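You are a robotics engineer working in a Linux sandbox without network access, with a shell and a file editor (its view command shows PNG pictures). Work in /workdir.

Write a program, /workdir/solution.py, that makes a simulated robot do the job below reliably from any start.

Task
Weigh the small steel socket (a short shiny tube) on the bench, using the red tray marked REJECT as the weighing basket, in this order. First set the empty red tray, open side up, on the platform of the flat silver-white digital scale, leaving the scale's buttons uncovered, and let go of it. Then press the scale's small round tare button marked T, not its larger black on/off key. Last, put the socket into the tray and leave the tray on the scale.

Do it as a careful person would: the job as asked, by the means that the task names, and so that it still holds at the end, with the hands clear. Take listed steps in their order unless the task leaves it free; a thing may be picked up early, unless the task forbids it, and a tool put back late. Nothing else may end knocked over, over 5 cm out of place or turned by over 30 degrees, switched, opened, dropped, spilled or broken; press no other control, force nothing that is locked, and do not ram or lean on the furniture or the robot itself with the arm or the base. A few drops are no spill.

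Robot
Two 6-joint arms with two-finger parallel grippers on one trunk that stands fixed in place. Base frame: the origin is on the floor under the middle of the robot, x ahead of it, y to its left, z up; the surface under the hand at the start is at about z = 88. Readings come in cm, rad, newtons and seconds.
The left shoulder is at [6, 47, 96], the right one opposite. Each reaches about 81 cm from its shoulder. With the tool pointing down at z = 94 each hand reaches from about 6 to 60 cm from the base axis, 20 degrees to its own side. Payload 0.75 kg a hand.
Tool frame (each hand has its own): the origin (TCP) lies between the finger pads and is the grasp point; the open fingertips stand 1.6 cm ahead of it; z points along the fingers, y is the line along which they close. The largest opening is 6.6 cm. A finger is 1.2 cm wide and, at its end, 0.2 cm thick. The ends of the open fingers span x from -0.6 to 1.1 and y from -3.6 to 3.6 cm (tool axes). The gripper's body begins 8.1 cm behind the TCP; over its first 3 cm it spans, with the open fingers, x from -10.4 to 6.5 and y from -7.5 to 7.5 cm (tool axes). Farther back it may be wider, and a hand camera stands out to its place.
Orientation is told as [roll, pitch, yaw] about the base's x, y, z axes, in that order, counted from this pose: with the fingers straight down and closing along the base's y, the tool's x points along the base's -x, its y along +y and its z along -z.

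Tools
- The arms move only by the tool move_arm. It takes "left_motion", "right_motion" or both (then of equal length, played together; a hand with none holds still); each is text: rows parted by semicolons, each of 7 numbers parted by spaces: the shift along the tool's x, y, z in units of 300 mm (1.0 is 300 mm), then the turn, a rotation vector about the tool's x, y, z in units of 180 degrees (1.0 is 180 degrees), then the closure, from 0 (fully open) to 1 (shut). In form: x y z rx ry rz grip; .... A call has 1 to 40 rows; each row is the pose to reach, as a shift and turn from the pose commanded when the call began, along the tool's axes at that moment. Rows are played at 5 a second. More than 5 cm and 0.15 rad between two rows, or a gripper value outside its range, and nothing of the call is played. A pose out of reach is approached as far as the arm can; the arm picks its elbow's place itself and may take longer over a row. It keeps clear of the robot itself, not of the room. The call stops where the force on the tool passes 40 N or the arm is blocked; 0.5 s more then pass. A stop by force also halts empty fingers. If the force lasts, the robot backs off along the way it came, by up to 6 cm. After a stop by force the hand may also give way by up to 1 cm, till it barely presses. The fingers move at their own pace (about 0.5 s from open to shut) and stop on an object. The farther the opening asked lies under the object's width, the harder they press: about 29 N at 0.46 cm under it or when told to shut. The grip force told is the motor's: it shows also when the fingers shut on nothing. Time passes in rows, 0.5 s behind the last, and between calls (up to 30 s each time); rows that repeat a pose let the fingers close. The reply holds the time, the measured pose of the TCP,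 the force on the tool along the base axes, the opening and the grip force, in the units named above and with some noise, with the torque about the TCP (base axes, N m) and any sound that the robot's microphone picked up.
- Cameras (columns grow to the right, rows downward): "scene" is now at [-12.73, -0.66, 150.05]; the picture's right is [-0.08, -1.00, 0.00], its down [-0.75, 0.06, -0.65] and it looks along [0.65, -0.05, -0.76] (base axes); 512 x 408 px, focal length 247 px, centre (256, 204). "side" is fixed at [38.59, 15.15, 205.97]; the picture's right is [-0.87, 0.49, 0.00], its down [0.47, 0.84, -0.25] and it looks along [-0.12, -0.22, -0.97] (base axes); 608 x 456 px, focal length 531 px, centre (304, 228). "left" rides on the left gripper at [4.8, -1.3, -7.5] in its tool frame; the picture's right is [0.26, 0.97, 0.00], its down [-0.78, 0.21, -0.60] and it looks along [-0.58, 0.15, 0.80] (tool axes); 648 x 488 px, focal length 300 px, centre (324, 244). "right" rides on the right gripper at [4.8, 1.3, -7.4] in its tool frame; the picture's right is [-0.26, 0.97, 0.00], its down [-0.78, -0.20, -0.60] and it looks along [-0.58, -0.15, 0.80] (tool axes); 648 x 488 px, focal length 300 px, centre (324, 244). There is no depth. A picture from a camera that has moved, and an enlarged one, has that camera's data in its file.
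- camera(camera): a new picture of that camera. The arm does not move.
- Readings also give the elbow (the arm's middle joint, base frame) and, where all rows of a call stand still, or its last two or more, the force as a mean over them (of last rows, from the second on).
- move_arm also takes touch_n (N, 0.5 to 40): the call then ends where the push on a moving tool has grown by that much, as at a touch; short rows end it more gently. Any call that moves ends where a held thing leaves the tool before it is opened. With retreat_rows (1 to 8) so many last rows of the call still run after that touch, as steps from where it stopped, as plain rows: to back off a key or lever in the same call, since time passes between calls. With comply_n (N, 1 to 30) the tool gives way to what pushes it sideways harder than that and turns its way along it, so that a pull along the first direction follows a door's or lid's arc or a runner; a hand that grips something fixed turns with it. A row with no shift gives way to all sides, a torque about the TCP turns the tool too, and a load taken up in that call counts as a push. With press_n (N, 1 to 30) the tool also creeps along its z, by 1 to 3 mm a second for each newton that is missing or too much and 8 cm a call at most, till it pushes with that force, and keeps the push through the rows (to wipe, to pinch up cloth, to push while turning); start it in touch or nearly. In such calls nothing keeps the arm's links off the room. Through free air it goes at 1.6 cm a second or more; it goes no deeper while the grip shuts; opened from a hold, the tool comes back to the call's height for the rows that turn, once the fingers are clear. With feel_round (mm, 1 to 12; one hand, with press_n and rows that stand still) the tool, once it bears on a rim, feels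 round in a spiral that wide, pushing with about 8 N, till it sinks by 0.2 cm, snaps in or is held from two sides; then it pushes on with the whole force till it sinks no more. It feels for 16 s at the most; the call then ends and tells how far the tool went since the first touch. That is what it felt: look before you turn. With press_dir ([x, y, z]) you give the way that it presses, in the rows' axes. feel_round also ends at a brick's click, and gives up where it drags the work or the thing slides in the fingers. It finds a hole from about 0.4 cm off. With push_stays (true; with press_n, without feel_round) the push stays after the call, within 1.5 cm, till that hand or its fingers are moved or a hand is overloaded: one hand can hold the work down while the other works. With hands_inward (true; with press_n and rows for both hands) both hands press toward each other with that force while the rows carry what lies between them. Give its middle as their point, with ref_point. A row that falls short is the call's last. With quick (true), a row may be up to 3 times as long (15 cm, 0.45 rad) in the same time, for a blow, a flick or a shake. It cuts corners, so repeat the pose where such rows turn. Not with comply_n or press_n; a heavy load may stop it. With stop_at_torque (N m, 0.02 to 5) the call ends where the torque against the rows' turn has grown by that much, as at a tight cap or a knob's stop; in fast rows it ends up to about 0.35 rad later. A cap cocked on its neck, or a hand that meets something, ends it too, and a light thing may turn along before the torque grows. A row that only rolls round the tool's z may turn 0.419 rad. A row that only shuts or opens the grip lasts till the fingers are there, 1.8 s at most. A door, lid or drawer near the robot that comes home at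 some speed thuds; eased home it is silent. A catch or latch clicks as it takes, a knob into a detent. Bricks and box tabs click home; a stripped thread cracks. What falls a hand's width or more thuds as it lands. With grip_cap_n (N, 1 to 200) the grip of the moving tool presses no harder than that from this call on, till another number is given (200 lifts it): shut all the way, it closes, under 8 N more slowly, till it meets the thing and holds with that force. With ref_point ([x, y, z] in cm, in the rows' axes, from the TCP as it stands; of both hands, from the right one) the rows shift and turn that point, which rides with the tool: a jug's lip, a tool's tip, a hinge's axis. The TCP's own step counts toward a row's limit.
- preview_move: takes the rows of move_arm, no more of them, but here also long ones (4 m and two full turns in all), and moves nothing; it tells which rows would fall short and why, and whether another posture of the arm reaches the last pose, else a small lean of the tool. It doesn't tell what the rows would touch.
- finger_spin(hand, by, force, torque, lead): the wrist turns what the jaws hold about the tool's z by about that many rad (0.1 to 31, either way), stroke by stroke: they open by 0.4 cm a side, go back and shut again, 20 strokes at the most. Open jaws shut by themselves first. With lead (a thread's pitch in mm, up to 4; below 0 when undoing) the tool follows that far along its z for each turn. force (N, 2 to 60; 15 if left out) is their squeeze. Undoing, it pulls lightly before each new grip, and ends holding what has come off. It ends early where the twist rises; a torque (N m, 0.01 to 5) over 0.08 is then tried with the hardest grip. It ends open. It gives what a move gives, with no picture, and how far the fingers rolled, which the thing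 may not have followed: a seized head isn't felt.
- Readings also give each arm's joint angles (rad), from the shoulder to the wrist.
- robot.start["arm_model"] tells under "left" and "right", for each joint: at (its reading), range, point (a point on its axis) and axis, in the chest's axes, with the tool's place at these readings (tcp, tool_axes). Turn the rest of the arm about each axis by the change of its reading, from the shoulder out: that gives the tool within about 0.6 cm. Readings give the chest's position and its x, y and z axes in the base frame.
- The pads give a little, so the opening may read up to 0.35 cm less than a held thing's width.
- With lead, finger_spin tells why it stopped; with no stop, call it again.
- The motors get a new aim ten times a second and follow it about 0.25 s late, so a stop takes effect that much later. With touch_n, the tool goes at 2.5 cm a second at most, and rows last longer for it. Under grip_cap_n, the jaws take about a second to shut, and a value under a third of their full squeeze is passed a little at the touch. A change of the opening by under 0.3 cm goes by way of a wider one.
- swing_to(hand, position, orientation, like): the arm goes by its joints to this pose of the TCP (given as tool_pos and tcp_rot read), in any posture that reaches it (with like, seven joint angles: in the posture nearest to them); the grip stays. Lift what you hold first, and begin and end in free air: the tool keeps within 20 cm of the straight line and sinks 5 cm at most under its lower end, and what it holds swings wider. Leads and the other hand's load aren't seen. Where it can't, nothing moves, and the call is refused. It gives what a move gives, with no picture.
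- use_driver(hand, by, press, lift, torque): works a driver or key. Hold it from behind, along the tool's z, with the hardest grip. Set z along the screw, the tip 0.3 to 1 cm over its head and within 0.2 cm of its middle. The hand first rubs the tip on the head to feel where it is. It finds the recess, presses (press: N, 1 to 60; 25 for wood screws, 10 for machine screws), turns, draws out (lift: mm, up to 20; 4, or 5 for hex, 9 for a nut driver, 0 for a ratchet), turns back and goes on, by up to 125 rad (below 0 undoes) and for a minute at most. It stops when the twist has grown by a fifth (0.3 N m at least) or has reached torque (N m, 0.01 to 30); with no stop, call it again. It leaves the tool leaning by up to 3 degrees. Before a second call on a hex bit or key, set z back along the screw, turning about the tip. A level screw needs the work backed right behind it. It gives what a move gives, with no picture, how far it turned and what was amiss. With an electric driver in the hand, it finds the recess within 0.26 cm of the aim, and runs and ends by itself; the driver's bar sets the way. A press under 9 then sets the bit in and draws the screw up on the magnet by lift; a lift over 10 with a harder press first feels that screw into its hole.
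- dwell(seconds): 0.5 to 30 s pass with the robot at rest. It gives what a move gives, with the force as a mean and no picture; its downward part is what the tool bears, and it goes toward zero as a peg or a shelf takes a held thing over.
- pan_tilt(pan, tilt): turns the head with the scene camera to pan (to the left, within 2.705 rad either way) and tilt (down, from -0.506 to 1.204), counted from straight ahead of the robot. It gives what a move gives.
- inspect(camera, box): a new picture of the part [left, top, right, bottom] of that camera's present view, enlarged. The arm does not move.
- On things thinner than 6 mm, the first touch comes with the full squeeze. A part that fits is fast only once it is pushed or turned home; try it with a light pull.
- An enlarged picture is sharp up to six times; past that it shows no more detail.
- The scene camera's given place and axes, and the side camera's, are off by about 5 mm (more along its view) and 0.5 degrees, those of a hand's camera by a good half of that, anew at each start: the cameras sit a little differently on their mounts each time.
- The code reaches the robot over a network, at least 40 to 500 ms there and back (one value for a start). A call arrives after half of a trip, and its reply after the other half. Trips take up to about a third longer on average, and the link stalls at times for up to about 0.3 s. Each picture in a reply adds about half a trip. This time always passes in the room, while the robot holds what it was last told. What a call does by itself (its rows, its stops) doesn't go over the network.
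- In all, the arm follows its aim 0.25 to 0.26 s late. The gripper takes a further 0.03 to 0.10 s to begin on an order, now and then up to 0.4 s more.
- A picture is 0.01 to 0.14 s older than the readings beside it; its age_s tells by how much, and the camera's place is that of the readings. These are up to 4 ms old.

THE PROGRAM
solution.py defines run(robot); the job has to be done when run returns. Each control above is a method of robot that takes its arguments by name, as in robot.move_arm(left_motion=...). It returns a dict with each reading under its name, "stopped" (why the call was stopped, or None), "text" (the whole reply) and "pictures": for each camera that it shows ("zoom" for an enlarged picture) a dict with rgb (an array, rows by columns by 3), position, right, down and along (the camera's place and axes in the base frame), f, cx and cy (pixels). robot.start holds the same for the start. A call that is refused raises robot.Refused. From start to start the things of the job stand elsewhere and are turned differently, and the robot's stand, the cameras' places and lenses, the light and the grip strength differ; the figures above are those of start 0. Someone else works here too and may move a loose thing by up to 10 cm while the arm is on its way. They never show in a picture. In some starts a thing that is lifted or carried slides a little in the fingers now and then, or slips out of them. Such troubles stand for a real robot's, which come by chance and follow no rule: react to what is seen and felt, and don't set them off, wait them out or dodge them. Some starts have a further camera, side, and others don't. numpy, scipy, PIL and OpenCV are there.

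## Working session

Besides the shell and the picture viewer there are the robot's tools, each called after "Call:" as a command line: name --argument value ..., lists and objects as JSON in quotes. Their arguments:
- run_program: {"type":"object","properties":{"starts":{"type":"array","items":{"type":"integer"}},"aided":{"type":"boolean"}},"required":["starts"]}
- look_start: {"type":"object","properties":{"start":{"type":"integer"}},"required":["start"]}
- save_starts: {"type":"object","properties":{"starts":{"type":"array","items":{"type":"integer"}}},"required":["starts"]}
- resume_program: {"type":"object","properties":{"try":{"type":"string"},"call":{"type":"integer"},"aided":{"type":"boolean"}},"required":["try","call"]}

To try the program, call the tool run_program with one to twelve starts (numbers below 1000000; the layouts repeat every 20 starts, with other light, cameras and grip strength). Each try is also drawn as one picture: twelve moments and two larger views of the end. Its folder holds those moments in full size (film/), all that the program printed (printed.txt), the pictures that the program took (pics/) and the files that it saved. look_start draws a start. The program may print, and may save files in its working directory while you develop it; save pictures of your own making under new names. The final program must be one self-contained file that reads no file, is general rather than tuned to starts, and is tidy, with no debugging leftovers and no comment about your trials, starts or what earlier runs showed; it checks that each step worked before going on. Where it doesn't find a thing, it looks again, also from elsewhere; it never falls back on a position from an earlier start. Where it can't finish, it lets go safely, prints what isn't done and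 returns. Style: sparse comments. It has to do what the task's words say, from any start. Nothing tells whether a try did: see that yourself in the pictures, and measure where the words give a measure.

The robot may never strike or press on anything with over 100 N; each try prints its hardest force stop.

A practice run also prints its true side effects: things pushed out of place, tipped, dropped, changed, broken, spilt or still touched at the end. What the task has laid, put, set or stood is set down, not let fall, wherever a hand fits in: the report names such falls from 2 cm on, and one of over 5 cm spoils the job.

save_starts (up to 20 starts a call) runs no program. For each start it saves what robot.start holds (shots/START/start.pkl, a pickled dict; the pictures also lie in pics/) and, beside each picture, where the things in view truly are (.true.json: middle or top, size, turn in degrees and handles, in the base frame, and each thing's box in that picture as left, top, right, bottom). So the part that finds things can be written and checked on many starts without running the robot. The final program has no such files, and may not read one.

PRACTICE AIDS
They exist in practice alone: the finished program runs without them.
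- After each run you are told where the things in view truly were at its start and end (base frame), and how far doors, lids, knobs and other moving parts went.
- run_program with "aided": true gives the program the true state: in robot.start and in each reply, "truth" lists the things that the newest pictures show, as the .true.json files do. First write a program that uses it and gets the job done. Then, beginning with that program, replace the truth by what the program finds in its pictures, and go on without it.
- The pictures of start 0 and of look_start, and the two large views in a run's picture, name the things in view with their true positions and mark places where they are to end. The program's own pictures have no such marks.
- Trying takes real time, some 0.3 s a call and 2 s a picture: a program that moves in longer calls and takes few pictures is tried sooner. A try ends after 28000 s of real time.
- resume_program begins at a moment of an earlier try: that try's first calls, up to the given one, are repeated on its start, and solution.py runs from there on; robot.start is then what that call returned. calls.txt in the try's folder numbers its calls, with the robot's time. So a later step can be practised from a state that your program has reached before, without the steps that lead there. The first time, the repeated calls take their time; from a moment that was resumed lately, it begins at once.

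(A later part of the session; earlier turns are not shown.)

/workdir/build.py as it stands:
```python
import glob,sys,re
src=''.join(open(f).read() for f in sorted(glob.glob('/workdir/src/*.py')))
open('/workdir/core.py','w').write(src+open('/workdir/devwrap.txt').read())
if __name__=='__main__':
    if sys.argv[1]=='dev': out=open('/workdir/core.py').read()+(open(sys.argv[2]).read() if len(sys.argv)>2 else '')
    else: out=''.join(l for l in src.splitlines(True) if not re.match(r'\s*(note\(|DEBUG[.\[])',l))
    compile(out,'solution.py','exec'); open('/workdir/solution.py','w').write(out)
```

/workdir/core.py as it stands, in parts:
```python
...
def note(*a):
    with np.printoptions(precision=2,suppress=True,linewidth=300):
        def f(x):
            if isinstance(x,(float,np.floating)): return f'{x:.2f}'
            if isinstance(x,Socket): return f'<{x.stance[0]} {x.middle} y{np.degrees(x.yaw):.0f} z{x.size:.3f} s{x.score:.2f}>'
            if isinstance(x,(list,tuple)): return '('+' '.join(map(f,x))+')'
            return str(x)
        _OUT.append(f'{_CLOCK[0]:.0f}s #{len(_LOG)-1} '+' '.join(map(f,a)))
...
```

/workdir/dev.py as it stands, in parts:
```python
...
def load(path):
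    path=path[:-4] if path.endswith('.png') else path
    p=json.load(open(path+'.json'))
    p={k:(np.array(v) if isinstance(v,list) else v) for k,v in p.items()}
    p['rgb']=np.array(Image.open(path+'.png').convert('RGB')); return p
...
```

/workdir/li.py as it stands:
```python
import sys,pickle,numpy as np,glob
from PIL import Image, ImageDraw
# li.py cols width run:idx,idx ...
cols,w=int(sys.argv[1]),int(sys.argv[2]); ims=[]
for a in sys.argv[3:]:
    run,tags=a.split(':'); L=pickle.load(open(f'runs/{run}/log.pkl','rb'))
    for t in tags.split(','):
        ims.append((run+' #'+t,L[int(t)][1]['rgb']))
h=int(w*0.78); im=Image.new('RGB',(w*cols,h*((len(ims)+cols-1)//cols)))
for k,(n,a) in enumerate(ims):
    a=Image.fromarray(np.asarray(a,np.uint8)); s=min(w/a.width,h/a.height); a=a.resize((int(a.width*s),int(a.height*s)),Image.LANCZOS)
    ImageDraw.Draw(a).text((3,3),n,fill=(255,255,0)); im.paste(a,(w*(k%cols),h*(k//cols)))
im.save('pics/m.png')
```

Call:
run_program --starts '[22,32,33,34,35,37,38,39]'

```text
start 22: the program ran to its end; ended at 135 s after 94 calls; force stops 0; side effects: none; picture: runs/012_start22/film.png
truly, at the start (base frame, cm): parts tray middle [39.1, 14.1, 90.5], turned -161.0 degrees; parts scale pan top [39.5, -17.5, 89.8], turned -90.0 degrees; parts scale tare button middle [26.6, -25.3, 89.9], slid to -0.0 (shut 0.0, open 0.2); socket middle [38.8, -48.4, 89.4], turned -142.0 degrees; parts scale middle [37.7, -17.5, 88.9], turned -90.0 degrees; tester power switch middle [52.4, 39.2, 90.8], turned to 40.0 degrees (shut -40.0, open 40.0); scale power key middle [26.6, -9.7, 90.1], slid to -0.0 (shut 0.0, open 0.3); leak test button middle [57.2, 23.0, 94.4], slid to -0.0 (shut 0.0, open 0.3); tester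 reset button middle [57.2, 18.0, 94.4], slid to -0.0 (shut 0.0, open 0.3); calibration pallet middle [67.8, -32.5, 95.3], turned -90.0 degrees; lid latch middle [65.0, 13.8, 101.2], turned to 0.0 degrees (shut 0.0, open 95.0); leak tester lid middle [75.9, 27.0, 98.9], turned to -0.0 degrees (shut 0.0, open 100.0)
truly, at the end (base frame, cm): parts tray middle [41.4, -14.9, 92.3], turned -180.0 degrees; parts scale pan top [39.5, -17.5, 89.8], turned -90.0 degrees; parts scale tare button middle [26.6, -25.3, 89.9], slid to -0.0 (shut 0.0, open 0.2); socket middle [39.3, -17.8, 91.6], turned -114.0 degrees; tester power switch middle [52.4, 39.2, 90.8], turned to 40.0 degrees (shut -40.0, open 40.0)
truly, parts that move: parts scale tare button slides from 0 (shut) to 2 (open) mm: -0 at the start, -0 to 2 on the way, -0 at the end; tester power switch turns from -40 (shut) to 40 (open) degrees: 40 at the start, 40 to 40 on the way, 40 at the end; scale power key slides from 0 (shut) to 3 (open) mm: -0 at the start, -0 to -0 on the way, -0 at the end; leak test button slides from 0 (shut) to 3 (open) mm: -0 at the start, -0 to -0 on the way, -0 at the end; tester reset button slides from 0 (shut) to 3 (open) mm: -0 at the start, -0 to -0 on the way, -0 at the end; lid latch turns from 0 (shut) to 95 (open) degrees: 0 at the start, 0 to 0 on the way, 0 at the end; leak tester lid turns from 0 (shut) to 100 (open) degrees: -0 at the start, -0 to -0 on the way, -0 at the end; probe plunger slides from 0 (shut) to 60 (open) mm: -0 at the start, -0 to -0 on the way, -0 at the end
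Done: the tray is on the scale, the scale was tared and the socket is in the tray.

start 32: the program ran to its end; ended at 125 s after 95 calls; force stops 0; side effects: none; picture: runs/012_start32/film.png
truly, at the start (base frame, cm): parts tray middle [33.8, 20.2, 90.5], turned 109.0 degrees; parts scale pan top [34.5, -12.5, 89.8], turned -90.0 degrees; parts scale tare button middle [21.6, -20.3, 89.9], slid to -0.0 (shut 0.0, open 0.2); socket middle [32.4, -44.6, 89.4], turned -118.0 degrees; scale power key middle [21.6, -4.7, 90.1], slid to -0.0 (shut 0.0, open 0.3); parts scale middle [32.7, -12.5, 88.9], turned -90.0 degrees; tester reset button middle [52.2, 23.0, 94.4], slid to -0.0 (shut 0.0, open 0.3); lid latch middle [60.0, 18.8, 101.2], turned to 0.0 degrees (shut 0.0, open 95.0); leak test button middle [52.2, 28.0, 94.4], slid to -0.0 (shut 0.0, open 0.3); calibration pallet middle [62.8, -27.5, 95.3], turned -90.0 degrees
truly, at the end (base frame, cm): parts tray middle [36.2, -9.9, 92.3], turned 90.0 degrees; parts scale pan top [34.5, -12.5, 89.8], turned -90.0 degrees; parts scale tare button middle [21.6, -20.3, 89.9], slid to -0.0 (shut 0.0, open 0.2); socket middle [34.4, -12.7, 91.6], turned -84.0 degrees; tester power switch middle [47.4, 44.2, 90.8], turned to 40.0 degrees (shut -40.0, open 40.0); cast housing middle [62.8, -60.0, 94.7], turned -90.0 degrees; leak test button middle [52.2, 28.0, 94.4], slid to -0.0 (shut 0.0, open 0.3); setting block middle [53.0, -78.5, 89.0], turned -94.0 degrees
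truly, parts that move: parts scale tare button slides from 0 (shut) to 2 (open) mm: -0 at the start, -0 to 2 on the way, -0 at the end; scale power key slides from 0 (shut) to 3 (open) mm: -0 at the start, -0 to -0 on the way, -0 at the end; tester reset button slides from 0 (shut) to 3 (open) mm: -0 at the start, -0 to -0 on the way, -0 at the end; lid latch turns from 0 (shut) to 95 (open) degrees: 0 at the start, 0 to 0 on the way, 0 at the end; leak test button slides from 0 (shut) to 3 (open) mm: -0 at the start, -0 to -0 on the way, -0 at the end; tester power switch turns from -40 (shut) to 40 (open) degrees: 40 at the start, 40 to 40 on the way, 40 at the end; leak tester lid turns from 0 (shut) to 100 (open) degrees: -0 at the start, -0 to -0 on the way, -0 at the end; probe plunger slides from 0 (shut) to 60 (open) mm: -0 at the start, -0 to -0 on the way, -0 at the end
Done: the tray is on the scale, the scale was tared and the socket is in the tray.

start 33: the program ran to its end; ended at 99 s after 97 calls; force stops 0; side effects: none; picture: runs/012_start33/film.png
truly, at the start (base frame, cm): parts tray middle [40.4, 17.5, 90.5], turned -85.0 degrees; parts scale pan top [39.5, -12.5, 89.8], turned -90.0 degrees; parts scale tare button middle [26.6, -20.3, 89.9], slid to -0.0 (shut 0.0, open 0.2); socket middle [50.1, -32.2, 89.4], turned -12.0 degrees; scale power key middle [26.6, -4.7, 90.1], slid to -0.0 (shut 0.0, open 0.3); parts scale middle [37.7, -12.5, 88.9], turned -90.0 degrees; tester reset button middle [57.2, 23.0, 94.4], slid to -0.0 (shut 0.0, open 0.3); lid latch middle [65.0, 18.8, 101.2], turned to 0.0 degrees (shut 0.0, open 95.0); leak test button middle [57.2, 28.0, 94.4], slid to -0.0 (shut 0.0, open 0.3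)
truly, at the end (base frame, cm): parts tray middle [41.2, -9.4, 92.3], turned -90.0 degrees; parts scale pan top [39.5, -12.5, 89.8], turned -90.0 degrees; parts scale tare button middle [26.6, -20.3, 89.9], slid to -0.0 (shut 0.0, open 0.2); socket middle [38.7, -11.0, 91.6], turned 14.0 degrees; tester power switch middle [52.4, 44.2, 90.8], turned to 40.0 degrees (shut -40.0, open 40.0); leak test button middle [57.2, 28.0, 94.4], slid to -0.0 (shut 0.0, open 0.3)
truly, parts that move: parts scale tare button slides from 0 (shut) to 2 (open) mm: -0 at the start, -0 to 1.9 on the way, -0 at the end; scale power key slides from 0 (shut) to 3 (open) mm: -0 at the start, -0 to -0 on the way, -0 at the end; tester reset button slides from 0 (shut) to 3 (open) mm: -0 at the start, -0 to -0 on the way, -0 at the end; lid latch turns from 0 (shut) to 95 (open) degrees: 0 at the start, 0 to 0 on the way, 0 at the end; leak test button slides from 0 (shut) to 3 (open) mm: -0 at the start, -0 to -0 on the way, -0 at the end; tester power switch turns from -40 (shut) to 40 (open) degrees: 40 at the start, 40 to 40 on the way, 40 at the end; leak tester lid turns from 0 (shut) to 100 (open) degrees: -0 at the start, -0 to -0 on the way, -0 at the end; probe plunger slides from 0 (shut) to 60 (open) mm: -0 at the start, -0 to -0 on the way, -0 at the end
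Done: the tray is on the scale, the scale was tared and the socket is in the tray.

start 34: the program ran to its end; ended at 162 s after 113 calls; force stops 0; side effects: none; picture: runs/012_start34/film.png
truly, at the start (base frame, cm): parts tray middle [36.8, 22.8, 90.5], turned 2.0 degrees; parts scale pan top [39.5, -12.5, 89.8], turned -90.0 degrees; parts scale tare button middle [26.6, -20.3, 89.9], slid to -0.0 (shut 0.0, open 0.2); socket middle [45.7, -35.2, 89.4], turned -134.0 degrees; scale power key middle [26.6, -4.7, 90.1], slid to -0.0 (shut 0.0, open 0.3); parts scale middle [37.7, -12.5, 88.9], turned -90.0 degrees; tester reset button middle [57.2, 23.0, 94.4], slid to -0.0 (shut 0.0, open 0.3); leak test button middle [57.2, 28.0, 94.4], slid to -0.0 (shut 0.0, open 0.3); lid latch middle [65.0, 18.8, 101.2], turned to 0.0 degrees (shut 0.0, open 95.0); calibration pallet middle [67.8, -27.5, 95.3], turned -90.0 degrees
truly, at the end (base frame, cm): parts tray middle [41.3, -9.8, 92.3], turned 0.0 degrees; parts scale pan top [39.5, -12.5, 89.8], turned -90.0 degrees; parts scale tare button middle [26.6, -20.3, 89.9], slid to -0.0 (shut 0.0, open 0.2); socket middle [39.2, -13.5, 91.6], turned -112.0 degrees; tester power switch middle [52.4, 44.2, 90.8], turned to 40.0 degrees (shut -40.0, open 40.0)
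truly, parts that move: parts scale tare button slides from 0 (shut) to 2 (open) mm: -0 at the start, -0 to 2 on the way, -0 at the end; scale power key slides from 0 (shut) to 3 (open) mm: -0 at the start, -0 to -0 on the way, -0 at the end; tester reset button slides from 0 (shut) to 3 (open) mm: -0 at the start, -0 to -0 on the way, -0 at the end; leak test button slides from 0 (shut) to 3 (open) mm: -0 at the start, -0 to -0 on the way, -0 at the end; lid latch turns from 0 (shut) to 95 (open) degrees: 0 at the start, 0 to 0 on the way, 0 at the end; tester power switch turns from -40 (shut) to 40 (open) degrees: 40 at the start, 40 to 40 on the way, 40 at the end; leak tester lid turns from 0 (shut) to 100 (open) degrees: -0 at the start, -0 to -0 on the way, -0 at the end; probe plunger slides from 0 (shut) to 60 (open) mm: -0 at the start, -0 to -0 on the way, -0 at the end
Done: the tray is on the scale, the scale was tared and the socket is in the tray.

start 35: the program ran to its end; ended at 98 s after 95 calls; force stops 0; side effects: none; picture: runs/012_start35/film.png
truly, at the start (base frame, cm): parts tray middle [40.5, 24.1, 90.5], turned 93.0 degrees; parts scale pan top [39.5, -12.5, 89.8], turned -90.0 degrees; parts scale tare button middle [26.6, -20.3, 89.9], slid to -0.0 (shut 0.0, open 0.2); socket middle [29.4, -34.1, 89.4], turned 142.0 degrees; scale power key middle [26.6, -4.7, 90.1], slid to -0.0 (shut 0.0, open 0.3); parts scale middle [37.7, -12.5, 88.9], turned -90.0 degrees; tester reset button middle [57.2, 23.0, 94.4], slid to -0.0 (shut 0.0, open 0.3); leak test button middle [57.2, 28.0, 94.4], slid to -0.0 (shut 0.0, open 0.3); lid latch middle [65.0, 18.8, 101.2], turned to 0.0 degrees (shut 0.0, open 95.0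)
truly, at the end (base frame, cm): parts tray middle [41.3, -9.7, 92.3], turned 90.0 degrees; parts scale pan top [39.5, -12.5, 89.8], turned -90.0 degrees; parts scale tare button middle [26.6, -20.3, 89.9], slid to -0.0 (shut 0.0, open 0.2); socket middle [39.0, -11.6, 91.6], turned -174.0 degrees; tester power switch middle [52.4, 44.2, 90.8], turned to 40.0 degrees (shut -40.0, open 40.0)
truly, parts that move: parts scale tare button slides from 0 (shut) to 2 (open) mm: -0 at the start, -0 to 2 on the way, -0 at the end; scale power key slides from 0 (shut) to 3 (open) mm: -0 at the start, -0 to -0 on the way, -0 at the end; tester reset button slides from 0 (shut) to 3 (open) mm: -0 at the start, -0 to -0 on the way, -0 at the end; leak test button slides from 0 (shut) to 3 (open) mm: -0 at the start, -0 to -0 on the way, -0 at the end; lid latch turns from 0 (shut) to 95 (open) degrees: 0 at the start, 0 to 0 on the way, 0 at the end; tester power switch turns from -40 (shut) to 40 (open) degrees: 40 at the start, 40 to 40 on the way, 40 at the end; leak tester lid turns from 0 (shut) to 100 (open) degrees: -0 at the start, -0 to -0 on the way, -0 at the end
Done: the tray is on the scale, the scale was tared and the socket is in the tray.

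start 37: the program ran to its end; ended at 128 s after 109 calls; force stops 0; side effects: none; picture: runs/012_start37/film.png
truly, at the start (base frame, cm): parts tray middle [37.5, 25.5, 90.5], turned 179.0 degrees; parts scale pan top [39.5, -7.5, 89.8], turned -90.0 degrees; parts scale tare button middle [26.6, -15.3, 89.9], slid to -0.0 (shut 0.0, open 0.2); socket middle [43.9, -34.3, 89.4], turned -152.0 degrees; scale power key middle [26.6, 0.3, 90.1], slid to -0.0 (shut 0.0, open 0.3); parts scale middle [37.7, -7.5, 88.9], turned -90.0 degrees; tester reset button middle [57.2, 28.0, 94.4], slid to -0.0 (shut 0.0, open 0.3); lid latch middle [65.0, 23.8, 101.2], turned to 0.0 degrees (shut 0.0, open 95.0); leak test button middle [57.2, 33.0, 94.4], slid to -0.0 (shut 0.0, open 0.3)
truly, at the end (base frame, cm): parts tray middle [41.3, -4.9, 92.3], turned 180.0 degrees; parts scale pan top [39.5, -7.5, 89.8], turned -90.0 degrees; parts scale tare button middle [26.6, -15.3, 89.9], slid to -0.0 (shut 0.0, open 0.2); socket middle [38.6, -7.5, 91.6], turned -122.0 degrees; tester power switch middle [52.4, 49.2, 90.8], turned to 40.0 degrees (shut -40.0, open 40.0); leak test button middle [57.2, 33.0, 94.4], slid to -0.0 (shut 0.0, open 0.3); setting block middle [58.0, -73.5, 89.0], turned -94.0 degrees; tester reset button middle [57.2, 28.0, 94.4], slid to -0.0 (shut 0.0, open 0.3)
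truly, parts that move: parts scale tare button slides from 0 (shut) to 2 (open) mm: -0 at the start, -0 to 2 on the way, -0 at the end; scale power key slides from 0 (shut) to 3 (open) mm: -0 at the start, -0 to -0 on the way, -0 at the end; tester reset button slides from 0 (shut) to 3 (open) mm: -0 at the start, -0 to -0 on the way, -0 at the end; lid latch turns from 0 (shut) to 95 (open) degrees: 0 at the start, 0 to 0 on the way, 0 at the end; leak test button slides from 0 (shut) to 3 (open) mm: -0 at the start, -0 to -0 on the way, -0 at the end; tester power switch turns from -40 (shut) to 40 (open) degrees: 40 at the start, 40 to 40 on the way, 40 at the end; leak tester lid turns from 0 (shut) to 100 (open) degrees: -0 at the start, -0 to -0 on the way, -0 at the end; probe plunger slides from 0 (shut) to 60 (open) mm: -0 at the start, -0 to -0 on the way, -0 at the end
Done: the tray is on the scale, the scale was tared and the socket is in the tray.

start 38: the program ran to its end; ended at 112 s after 95 calls; force stops 0; side effects: none; picture: runs/012_start38/film.png
truly, at the start (base frame, cm): parts tray middle [38.6, 27.6, 90.5], turned -93.0 degrees; parts scale pan top [39.5, -7.5, 89.8], turned -90.0 degrees; parts scale tare button middle [26.6, -15.3, 89.9], slid to -0.0 (shut 0.0, open 0.2); socket middle [39.2, -44.5, 89.4], turned -70.0 degrees; scale power key middle [26.6, 0.3, 90.1], slid to -0.0 (shut 0.0, open 0.3); parts scale middle [37.7, -7.5, 88.9], turned -90.0 degrees; tester reset button middle [57.2, 28.0, 94.4], slid to -0.0 (shut 0.0, open 0.3); lid latch middle [65.0, 23.8, 101.2], turned to 0.0 degrees (shut 0.0, open 95.0); leak test button middle [57.2, 33.0, 94.4], slid to -0.0 (shut 0.0, open 0.3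); calibration pallet middle [67.8, -22.5, 95.3], turned -90.0 degrees
truly, at the end (base frame, cm): parts tray middle [41.4, -4.8, 92.3], turned -90.0 degrees; parts scale pan top [39.5, -7.5, 89.8], turned -90.0 degrees; parts scale tare button middle [26.6, -15.3, 89.9], slid to -0.0 (shut 0.0, open 0.2); socket middle [39.3, -7.8, 91.6], turned -41.0 degrees; tester power switch middle [52.4, 49.2, 90.8], turned to 40.0 degrees (shut -40.0, open 40.0); leak test button middle [57.2, 33.0, 94.4], slid to -0.0 (shut 0.0, open 0.3); setting block middle [58.0, -73.5, 89.0], turned -94.0 degrees
truly, parts that move: parts scale tare button slides from 0 (shut) to 2 (open) mm: -0 at the start, -0 to 2 on the way, -0 at the end; scale power key slides from 0 (shut) to 3 (open) mm: -0 at the start, -0 to -0 on the way, -0 at the end; tester reset button slides from 0 (shut) to 3 (open) mm: -0 at the start, -0 to -0 on the way, -0 at the end; lid latch turns from 0 (shut) to 95 (open) degrees: 0 at the start, 0 to 0 on the way, 0 at the end; leak test button slides from 0 (shut) to 3 (open) mm: -0 at the start, -0 to -0 on the way, -0 at the end; tester power switch turns from -40 (shut) to 40 (open) degrees: 40 at the start, 40 to 40 on the way, 40 at the end; leak tester lid turns from 0 (shut) to 100 (open) degrees: -0 at the start, -0 to -0 on the way, -0 at the end; probe plunger slides from 0 (shut) to 60 (open) mm: -0 at the start, -0 to -0 on the way, -0 at the end
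Done: the tray is on the scale, the scale was tared and the socket is in the tray.

start 39: the program ran to its end; ended at 146 s after 134 calls; force stops 0; side effects: none; picture: runs/012_start39/film.png
truly, at the start (base frame, cm): parts tray middle [37.3, 22.9, 90.5], turned -3.0 degrees; parts scale pan top [39.5, -12.5, 89.8], turned -90.0 degrees; parts scale tare button middle [26.6, -20.3, 89.9], slid to -0.0 (shut 0.0, open 0.2); socket middle [37.4, -46.1, 89.4], turned -116.0 degrees; parts scale middle [37.7, -12.5, 88.9], turned -90.0 degrees; scale power key middle [26.6, -4.7, 90.1], slid to -0.0 (shut 0.0, open 0.3); tester reset button middle [57.2, 23.0, 94.4], slid to -0.0 (shut 0.0, open 0.3); leak test button middle [57.2, 28.0, 94.4], slid to -0.0 (shut 0.0, open 0.3); lid latch middle [65.0, 18.8, 101.2], turned to 0.0 degrees (shut 0.0, open 95.0); calibration pallet middle [67.8, -27.5, 95.3], turned -90.0 degrees
truly, at the end (base frame, cm): parts tray middle [41.3, -9.8, 92.3], turned -1.0 degrees; parts scale pan top [39.5, -12.5, 89.8], turned -90.0 degrees; parts scale tare button middle [26.6, -20.3, 89.9], slid to -0.0 (shut 0.0, open 0.2); socket middle [38.6, -12.4, 91.6], turned -97.0 degrees; tester power switch middle [52.4, 44.2, 90.8], turned to 40.0 degrees (shut -40.0, open 40.0)
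truly, parts that move: parts scale tare button slides from 0 (shut) to 2 (open) mm: -0 at the start, -0 to 2 on the way, -0 at the end; scale power key slides from 0 (shut) to 3 (open) mm: -0 at the start, -0 to -0 on the way, -0 at the end; tester reset button slides from 0 (shut) to 3 (open) mm: -0 at the start, -0 to -0 on the way, -0 at the end; leak test button slides from 0 (shut) to 3 (open) mm: -0 at the start, -0 to -0 on the way, -0 at the end; lid latch turns from 0 (shut) to 95 (open) degrees: 0 at the start, 0 to 0 on the way, 0 at the end; tester power switch turns from -40 (shut) to 40 (open) degrees: 40 at the start, 40 to 40 on the way, 40 at the end; leak tester lid turns from 0 (shut) to 100 (open) degrees: -0 at the start, -0 to -0 on the way, -0 at the end; probe plunger slides from 0 (shut) to 60 (open) mm: -0 at the start, -0 to -0 on the way, -0 at the end
Done: the tray is on the scale, the scale was tared and the socket is in the tray.
```

```bash
cd /workdir && python3 brief.py 012 | sed 's/ | in:l[0-9.]* False [0-9.]*//g'
```

```text
012_start22 Fmax 35| Poff [-2.36 29.06 -1.82] free 9.61 yaw 18.70 tilt 0.02 | gaps [ 0.45 -0.08 0.44 -0.09] | Poff [-0.1 -0.13 0.07] free 1.94 yaw 0.07 tilt 0.14 | T | on:u0.62 88.00 True 0.19 | u0.81 | h20 | u0.80 | u0.80 | u0.53 | down 0.07 | Poff [-0.1 -0.12 0.07] free 1.93 yaw 0.08 tilt 0.14 | in:u0.89 True 0.00
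012_start32 Fmax 21| Poff [-2.64 30.14 -1.81] free 10.45 yaw 18.80 tilt 0.03 | gaps [ 0.18 -0.02 0.2 -0. ] | Poff [-0.26 -0.14 0.07] free 1.72 yaw -0.34 tilt 0.19 | T | on:u0.56 88.00 True 0.02 | u0.88 | h20 | u0.85 | u0.86 | u0.66 | down 0.10 | Poff [-0.26 -0.14 0.07] free 1.71 yaw -0.38 tilt 0.20 | in:u0.77 True 0.00
012_start33 Fmax 24| Poff [-1.06 27.4 -1.81] free 9.20 yaw 5.04 tilt 0.03 | gaps [0.41 0.02 0.4 0.02] | Poff [ 0.02 -0.04 0.17] free 2.05 yaw -0.03 tilt 0.34 | T | on:u0.58 88.00 True 0.22 | u0.81 | h20 | u0.83 | u0.77 | u0.62 | down -0.03 | Poff [-0.39 0.33 0.18] free 1.63 yaw 0.28 tilt 0.33 | in:u0.87 True 0.00
012_start34 Fmax 26| Poff [-4.67 32.69 -1.81] free 14.37 yaw 1.98 tilt 0.02 | gaps [ 0.45 -0.11 0.44 -0.12] | Poff [-0.22 -0.1 0.03] free 1.76 yaw -0.32 tilt 0.29 | T | on:u0.52 88.00 True 0.05 | u0.91 | h20 | !#45 NO SIGHT () | Poff [-0.22 -0.1 0.03] free 1.77 yaw -0.34 tilt 0.29 | on:u0.54 88.00 True 0.05 | u0.91 | h20 | u0.90 | u0.82 | u0.61 | down -0.03 | Poff [-0.22 -0.1 0.03] free 1.77 yaw -0.30 tilt 0.26 | in:u0.77 True 0.00
012_start35 Fmax 24| Poff [-0.97 34.05 -1.78] free 15.83 yaw 3.35 tilt 0.02 | gaps [ 0.24 0.01 0.22 -0.02] | Poff [-0.21 -0.02 0.1 ] free 1.82 yaw -0.08 tilt 0.31 | T | on:u0.63 88.00 True 0.15 | u0.91 | h0 | u0.79 | u0.73 | u0.67 | down -0.03 | Poff [-0.21 -0.02 0.1 ] free 1.81 yaw -0.11 tilt 0.30 | in:u0.83 True 0.00
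012_start37 Fmax 21| Poff [-4.04 30.44 -1.77] free 12.74 yaw -1.39 tilt 0.06 | !#11 wall False [-0.46 -0.02] 1.00 | Poff [-2.88 40. -1.78] free 22.43 yaw -1.90 tilt 0.05 | gaps [ 0.39 0.02 0.36 -0.01] | Poff [-0.22 -0.21 0.13] free 1.74 yaw -0.44 tilt 0.23 | T | on:u0.58 88.00 True 0.03 | u0.85 | h20 | u0.81 | u0.78 | u0.59 | down -0.10 | Poff [-0.22 -0.19 0.13] free 1.75 yaw -0.38 tilt 0.22 | in:u0.85 True 0.00
012_start38 Fmax 22| Poff [-2.9 32.48 -1.8 ] free 15.11 yaw -2.92 tilt 0.02 | gaps [ 0.22 -0.06 0.2 -0.07] | Poff [-0.18 -0.09 0.12] free 1.76 yaw -0.54 tilt 0.28 | T | on:u0.55 88.00 True 0.05 | u0.81 | h20 | u0.83 | u0.80 | u0.61 | down -0.11 | Poff [-0.17 -0.1 0.11] free 1.76 yaw -0.54 tilt 0.28 | in:u0.81 True 0.00
012_start39 Fmax 25| Poff [-4.2 32.79 -1.78] free 15.36 yaw -2.93 tilt 0.01 | T | !#17 STOP  row 1 (left hand): the held thing left the tool; the commanded pose is now the  | Poff [-2.7 16.66 -0.6 ] free 0.72 yaw 7.58 tilt 5.00 | gaps [ 0.33 -0.08 0.32 -0.09] | Poff [-0.22 -0.12 0.08] free 1.60 yaw -1.23 tilt 0.28 | T | on:u0.64 88.00 True 0.05 | u0.85 | h20 | !#55 NO SIGHT () | Poff [-0.24 -0.11 0.09] free 1.58 yaw -1.21 tilt 0.29 | on:u0.61 88.00 True 0.03 | u0.84 | h20 | u0.81 | u0.71 | u0.57 | down 0.01 | Poff [-0.21 -0.12 0.08] free 1.60 yaw -1.23 tilt 0.29 | in:u0.81 True 0.00
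```

```bash
cd /workdir && grep -v "in tray" runs/012_start39/out.txt | sed -n '10,48p' | cut -c1-200; echo ...; grep -v "in tray" runs/012_start39/out.txt | grep -E "bench|sight|SIGHT" | cut -c1-160; echo 34; grep -E "bench|sight|SIGHT" runs/012_start34/out.txt | cut -c1-160; echo 33;  grep -v "in tray" runs/012_start33/out.txt | tail -22 | cut -c1-200
```

```text
13s #8 left to [ 38.27  35.12 105.  ] lag [-0.07  0.35  0.58] F (-2.90 2.00 4.80) open 6.60 None None
14s #8 left to [ 38.27  35.12 100.22] lag [0.13 0.07 0.77] F (0.50 -1.00 6.80) open 6.60 None None
14s #9 tray ([37.62 22.83 93.04] [-0.   0.1 -2.9]) [30 30 30 30]
14s #10 wall True [-0.03  0.09] 1.00
16s #10 left to [38.19 35.02 95.95] lag [0.03 0.16 0.54] F (0.10 -0.10 7.60) open 6.60 None None
16s #11 tray ([37.61 22.83 93.04] [-0.1  0.1 -3. ]) [30 22 30 30]
16s #12 wall True [0.5 0. ] 1.00
19s #12 left to [38.27 35.43 91.17] lag [ 0.05 -0.22  0.61] F (0.40 -0.80 8.30) open 6.60 None None
19s #13 tray ([37.62 22.84 93.03] [ 0.   0.  -2.9]) [30 18 30 30]
22s #13 left to [38.27 35.43 91.17] lag [ 0.08 -0.16  0.55] F (-0.20 -0.30 5.00) open 0.37 None None
22s #14 tray ([37.5  21.74 93.03] [ 0.  0. -3.]) [30 14 30 30]
24s #14 left to [37.26 35.24 95.35] lag [-0.32 -0.08 -1.03] F (3.10 -1.40 -13.60) open 0.37 None None
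24s #15 tray ([36.11 21.96 93.87] [ 1.7  0.1 -4. ]) [30 13 30 30]
27s #15 left to [37.26 35.28 98.39] lag [-0.38  0.15 -1.2 ] F (2.60 -1.90 -13.50) open 0.37 None None
27s #16 tray ([36.18 22.39 97.02] [ 0.6  0.2 -3.5]) [30 13 30 30]
32s #16 left to [40.53 20.19 98.03] lag [-0.1   0.23  0.25] F (-9.30 11.00 -3.70) open 0.00 None click
32s #17 tray ([39.5   6.57 94.16] [-5.1  0.4  6.8]) [24 26 30 30]
33s #17 left to [ 40.53  20.19 104.  ] lag [-0.03  0.18 -5.4 ] F (4.30 -4.60 4.80) open 0.00 stopped in row 1 (left hand): the held thing left the tool; the commanded pose is now the measured one None
34s #17 left to [ 40.5   20.37 105.  ] lag [ 0.01  0.04 -1.59] F (1.40 0.50 -9.20) open 0.00 None None
38s #17 left to [ 26.  54. 113.] lag [-0.38 -0.08 -0.8 ] F (-3.80 -2.30 -9.90) open 0.00 None None
38s #19 tray ([39.48  6.56 94.2 ] [-5.   0.4  6.8]) [30 30 30 30]
38s #21 scale [ 38.02 -12.88  89.8 ] -0.76 15.73 [1.77 2.59]
38s #21 placed? off [-2.7  16.66 -0.6 ] free 0.72 yaw 7.58 tilt 5.00
43s #21 left to [ 38.02  19.35 105.  ] lag [-0.41  0.31 -0.67] F (-7.70 11.30 -4.10) open 6.60 None None
44s #21 left to [ 38.02  19.35 100.31] lag [-0.15 -0.1  -0.09] F (0.70 -2.00 6.90) open 6.60 None None
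44s #22 tray ([39.48  6.58 94.18] [-5.1  0.4  6.8]) [22 25 30 30]
44s #23 wall True [1.07 0.09] 1.00
46s #23 left to [38.06 20.22 96.82] lag [-0.11 -0.11  0.01] F (-0.90 -1.50 7.10) open 6.60 None None
46s #24 tray ([39.49  6.57 94.17] [-5.1  0.4  6.8]) [23 17 30 30]
46s #25 wall True [0.19 0.01] 1.00
49s #25 left to [38.02 19.99 91.72] lag [-0.01  0.07  0.12] F (1.00 -1.70 7.50) open 6.60 None None
49s #26 tray ([39.49  6.57 94.17] [-5.   0.4  6.8]) [30 11 30 30]
51s #26 left to [38.02 19.99 91.72] lag [0.07 0.13 0.08] F (2.90 -1.70 8.00) open 0.36 None None
51s #27 tray ([39.53  6.33 94.16] [-5.1  0.2  6.8]) [30 11 30 30]
54s #27 left to [37.04 20.01 96.  ] lag [-0.14  0.56 -2.19] F (2.90 -1.40 -12.20) open 0.37 None None
54s #28 tray ([38.9   6.75 94.99] [0.6 0.3 8.7]) [30 10 30 30]
56s #28 left to [37.04 20.02 98.16] lag [-0.21  0.46 -2.4 ] F (2.00 -0.10 -13.30) open 0.38 None None
56s #29 tray ([38.42  6.63 96.53] [2.8 0.3 6.5]) [30 10 30 30]
61s #29 left to [42.29  3.39 97.78] lag [-0.26  0.36 -1.25] F (-12.40 20.30 -6.70) open 0.37 None None
...
94s #50 on bench? <u [ 37.81 -46.72  90.8 ] y4 z0.975 s0.64> 88.00 True 0.05
102s #53 sight <u [ 37.09 -45.66  90.8 ] y2 z0.959 s0.85> <u [ 37.35 -45.57  90.16] y2 z1.000 s0.85>
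104s #55 NO SIGHT ()
109s #61 on bench? <u [ 37.92 -40.74  90.8 ] y-0 z0.966 s0.61> 88.00 True 0.03
117s #64 sight <u [ 37.07 -39.96  90.8 ] y-3 z0.954 s0.84> <u [ 37.36 -39.87  90.07] y-3 z1.000 s0.84>
119s #66 sight <u [ 37.64 -40.17  90.07] y-4 z1.018 s0.81> <u [ 37.52 -40.18  90.25] y-4 z1.000 s0.81>
120s #68 sight <u [ 37.67 -40.24  90.25] y-5 z1.016 s0.71> <u [ 37.57 -40.25  90.38] y-5 z1.000 s0.71>
123s #70 sight <u [ 37.74 -40.33  90.38] y53 z0.992 s0.57> <u [ 37.79 -40.32  90.33] y53 z1.000 s0.57>
34
88s #40 on bench? <u [ 46.24 -36.42  90.8 ] y44 z0.966 s0.52> 88.00 True 0.05
103s #43 sight <u [ 45.62 -35.36  90.8 ] y45 z0.973 s0.91> <u [ 45.79 -35.31  90.39] y45 z1.000 s0.91>
106s #45 NO SIGHT ()
113s #51 on bench? <u [ 41.62 -45.42  90.8 ] y41 z0.960 s0.54> 88.00 True 0.05
124s #54 sight <u [ 41.03 -44.31  90.8 ] y40 z0.971 s0.91> <u [ 41.21 -44.26  90.35] y40 z1.000 s0.91>
127s #56 sight <u [ 41.33 -44.2   90.35] y40 z1.016 s0.90> <u [ 41.23 -44.22  90.51] y40 z1.000 s0.90>
130s #58 sight <u [ 41.24 -44.16  90.51] y41 z1.003 s0.82> <u [ 41.22 -44.16  90.54] y41 z1.000 s0.82>
133s #60 sight <u [ 41.3  -44.11  90.54] y41 z1.015 s0.61> <u [ 41.2  -44.12  90.63] y41 z1.000 s0.61>
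33
72s #43 sight <u [ 49.18 -32.32  90.8 ] y45 z0.956 s0.81> <u [ 49.39 -32.26  90.09] y45 z1.000 s0.81>
72s #43 heading 20.00
74s #43 right to [ 49.67 -32.03  94.18] lag [-0.05  0.07 -0.06] F (1.80 -0.30 6.10) open 4.55 None None
74s #45 sight <u [ 49.9  -32.75  90.09] y45 z0.979 s0.83> <u [ 50.04 -32.74  89.85] y45 z1.000 s0.83>
76s #45 right to [ 50.22 -32.76  92.05] lag [-0.16  0.11 -0.24] F (1.90 1.30 6.00) open 4.55 None None
76s #47 sight <u [ 50.42 -32.79  89.85] y44 z1.011 s0.77> <u [ 50.34 -32.8   89.95] y44 z1.000 s0.77>
78s #47 right to [ 50.62 -32.87  89.83] lag [-0.14  0.04 -0.16] F (1.90 1.50 7.40) open 4.55 None None
78s #49 sight <u [ 50.75 -32.86  89.95] y44 z1.013 s0.62> <u [ 50.67 -32.88  90.03] y44 z1.000 s0.62>
78s #49 miss [-0.28 -0.11  0.06]
80s #49 right to [ 50.62 -32.87  89.83] lag [-0.12  0.09 -0.24] F (-0.50 -0.20 8.30) open 1.61 None None
82s #49 right to [ 50.62 -32.87  98.29] lag [-0.16  0.02 -2.35] F (0.80 0.50 -8.00) open 1.61 None None
86s #49 right to [ 39.86 -12.1   98.29] lag [-0.23 -0.27 -0.48] F (-1.60 -2.20 2.00) open 1.61 None None
86s #50 tray ([42.29 -9.6  94.97] [-0.3  0.1  0.2]) [17 30 30 30]
87s #50 right to [ 39.85 -12.11  93.79] lag [-0.08 -0.09 -0.12] F (2.10 2.20 6.40) open 1.61 None None
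90s #50 right to [ 39.85 -12.11  91.09] lag [-0.12 -0.15  0.67] F (-4.90 -4.00 -1.80) open 1.61 stopped in row 9 (right hand): the force on the tool changed by as much as was asked; the commanded pose
90s #50 set down at -0.03
91s #50 right to [ 39.73 -12.26  91.76] lag [-0.12 -0.17  0.11] F (-8.00 -9.70 -3.30) open 3.61 None None
94s #50 right to [ 39.73 -12.26 104.  ] lag [ 0.15  0.18 -1.29] F (0.20 -0.60 -7.90) open 3.61 None None
97s #50 right to [ 26. -54. 113.] lag [0.36 0.21 0.51] F (-0.50 0.50 -9.00) open 3.61 None None
98s #52 tray ([41.91 -9.27 94.98] [-0.3  0.1  0.3]) [30 30 30 30]
98s #54 scale [ 38.4 -12.4  89.8] 0.04 15.71 [1.82 2.4 ]
98s #54 placed? off [-0.39  0.33  0.18] free 1.63 yaw 0.28 tilt 0.33
```

View /workdir/runs/012_start39/film.png

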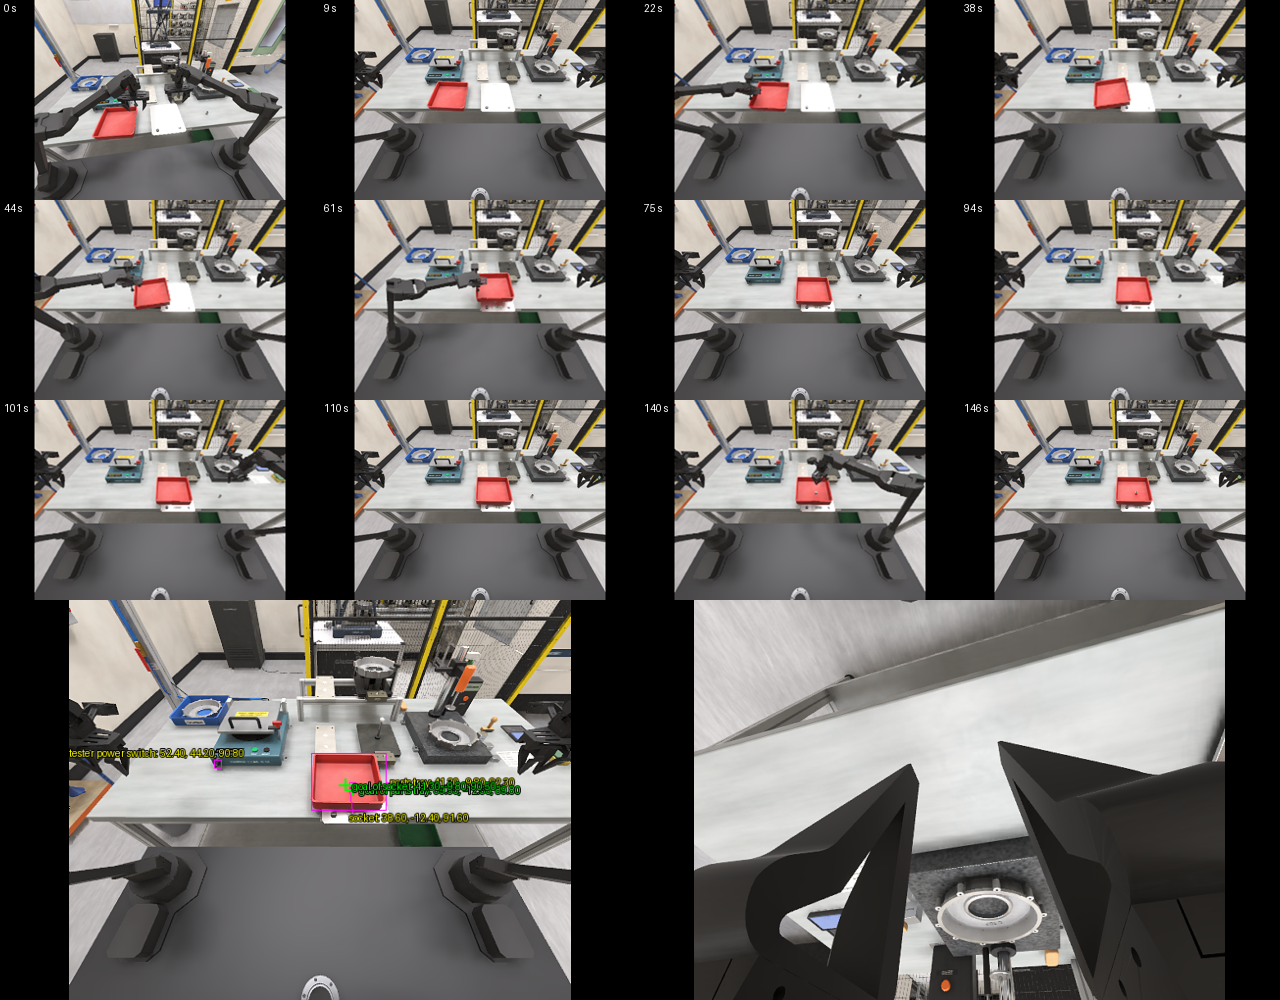

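```bash
cd /workdir && python3 - <<'E'
import json,glob,numpy as np
seen={}
for f in sorted(glob.glob('shots/19/pics/*.true.json')):
    d=json.load(open(f))
    L=d if isinstance(d,list) else d.get('things',d)
    for t in L:
        if t['name'] not in seen: seen[t['name']]=t
for n,t in seen.items():
    print(n,{k:v for k,v in t.items() if k not in('name','box','handles')})
E
python3 li.py 3 520 012_start39:16,17,19 
```

```text
parts tray {'centre': [37.3, 22.9, 90.5], 'size': [25.0, 25.0, 5.0], 'yaw': -3.0, 'tilt': 0, 'foot_top_z': [88.0, 93.0]}
parts scale pan {'top': [39.5, -12.5, 89.8], 'size': [21.6, 21.0], 'yaw': -90.0}
parts scale tare button {'centre': [26.6, -20.3, 89.9], 'moves': 'slides', 'axis': [0.0, 0.0, -1.0], 'now': -0.0, 'shut_open': [0.0, 0.2]}
socket {'centre': [37.4, -46.1, 89.4], 'size': [1.9, 1.8, 2.8], 'yaw': -116.0, 'tilt': 0, 'foot_top_z': [88.0, 90.8]}
scale power key {'centre': [26.6, -4.7, 90.1], 'moves': 'slides', 'axis': [0.0, 0.0, -1.0], 'now': -0.0, 'shut_open': [0.0, 0.3]}
parts scale {'centre': [37.7, -12.5, 88.9], 'size': [24.0, 29.0, 1.8], 'yaw': -90.0, 'tilt': 0, 'foot_top_z': [88.0, 89.8]}
tester reset button {'centre': [57.2, 23.0, 94.4], 'moves': 'slides', 'axis': [0.0, 0.0, -1.0], 'now': -0.0, 'shut_open': [0.0, 0.3]}
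lid latch {'centre': [65.0, 18.8, 101.2], 'moves': 'turns', 'axis': [0.0, 0.0, 1.0], 'pivot': [65.0, 18.2, 99.6], 'now': 0.0, 'shut_open': [0.0, 95.0]}
leak test button {'centre': [57.2, 28.0, 94.4], 'moves': 'slides', 'axis': [0.0, 0.0, -1.0], 'now': -0.0, 'shut_open': [0.0, 0.3]}
calibration pallet {'centre': [67.8, -27.5, 95.3], 'size': [17.6, 30.3, 12.2], 'yaw': -90.0, 'tilt': 0, 'foot_top_z': [89.2, 101.4]}
```

View /workdir/pics/m.png

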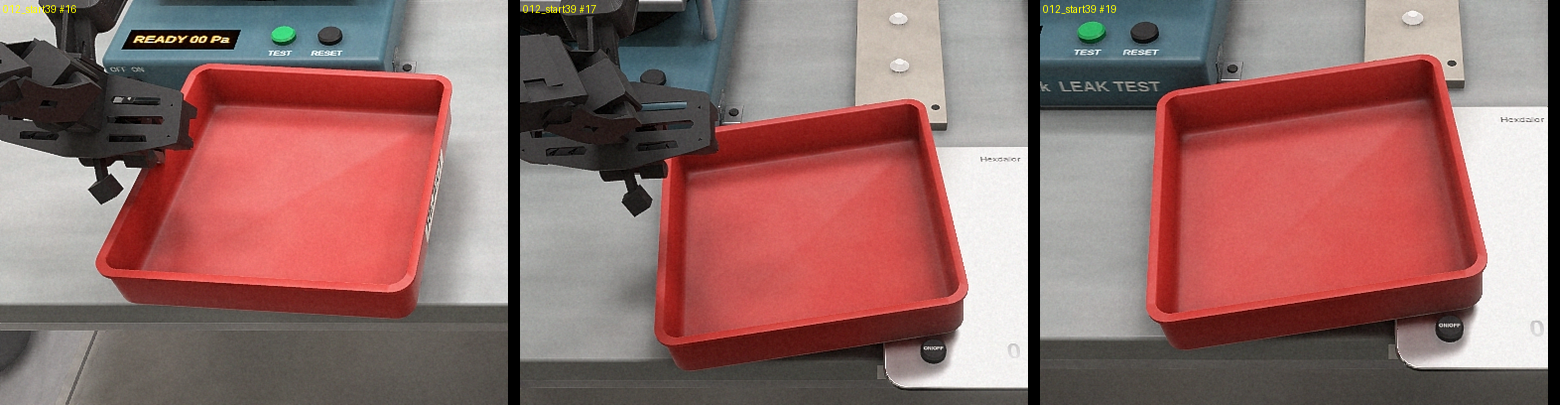

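```bash
cd /workdir && cat > x_drop.py <<'E'

import zlib as _z
class _Faulty:
    """Practice only: opens the fingers part of the way through the first carry of the socket."""
    def __init__(s,rec):
        s._r=rec; s.start=rec.start; s.Refused=rec.Refused; s.count=0
        s.rng=np.random.default_rng(_z.crc32(rec.start['pictures']['scene']['rgb'].tobytes()))
    def __getattr__(s,name): return getattr(s._r,name)
    def move_arm(s,**kw):
        if any(f.name=='carry_socket' for f in _tb.extract_stack()):
            s.count+=1
            if s.count==2:
                key=[k for k in kw if k.endswith('motion')][0]
                rows=[r.split() for r in kw[key].split(';')]
                k=int(s.rng.uniform(*_SPAN)*len(rows)); note('FORCED DROP at row',k,len(rows))
                for r in rows[k:k+2]: r[-1]='0.55'
                rows=rows[:k+2]+[rows[min(k+1,len(rows)-1)][:6]+['1']]*3
                kw[key]='; '.join(' '.join(r) for r in rows)
                r=dict(s._r.move_arm(**kw)); r['stopped']=r['stopped'] or 'stopped in row 0: forced'; return r
        return s._r.move_arm(**kw)
_SPAN=(0.1,0.9)
_run0=_run
def _run(rec): _run0(_Faulty(rec))
E
python3 build.py dev x_drop.py
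```

```text
(no output)
```

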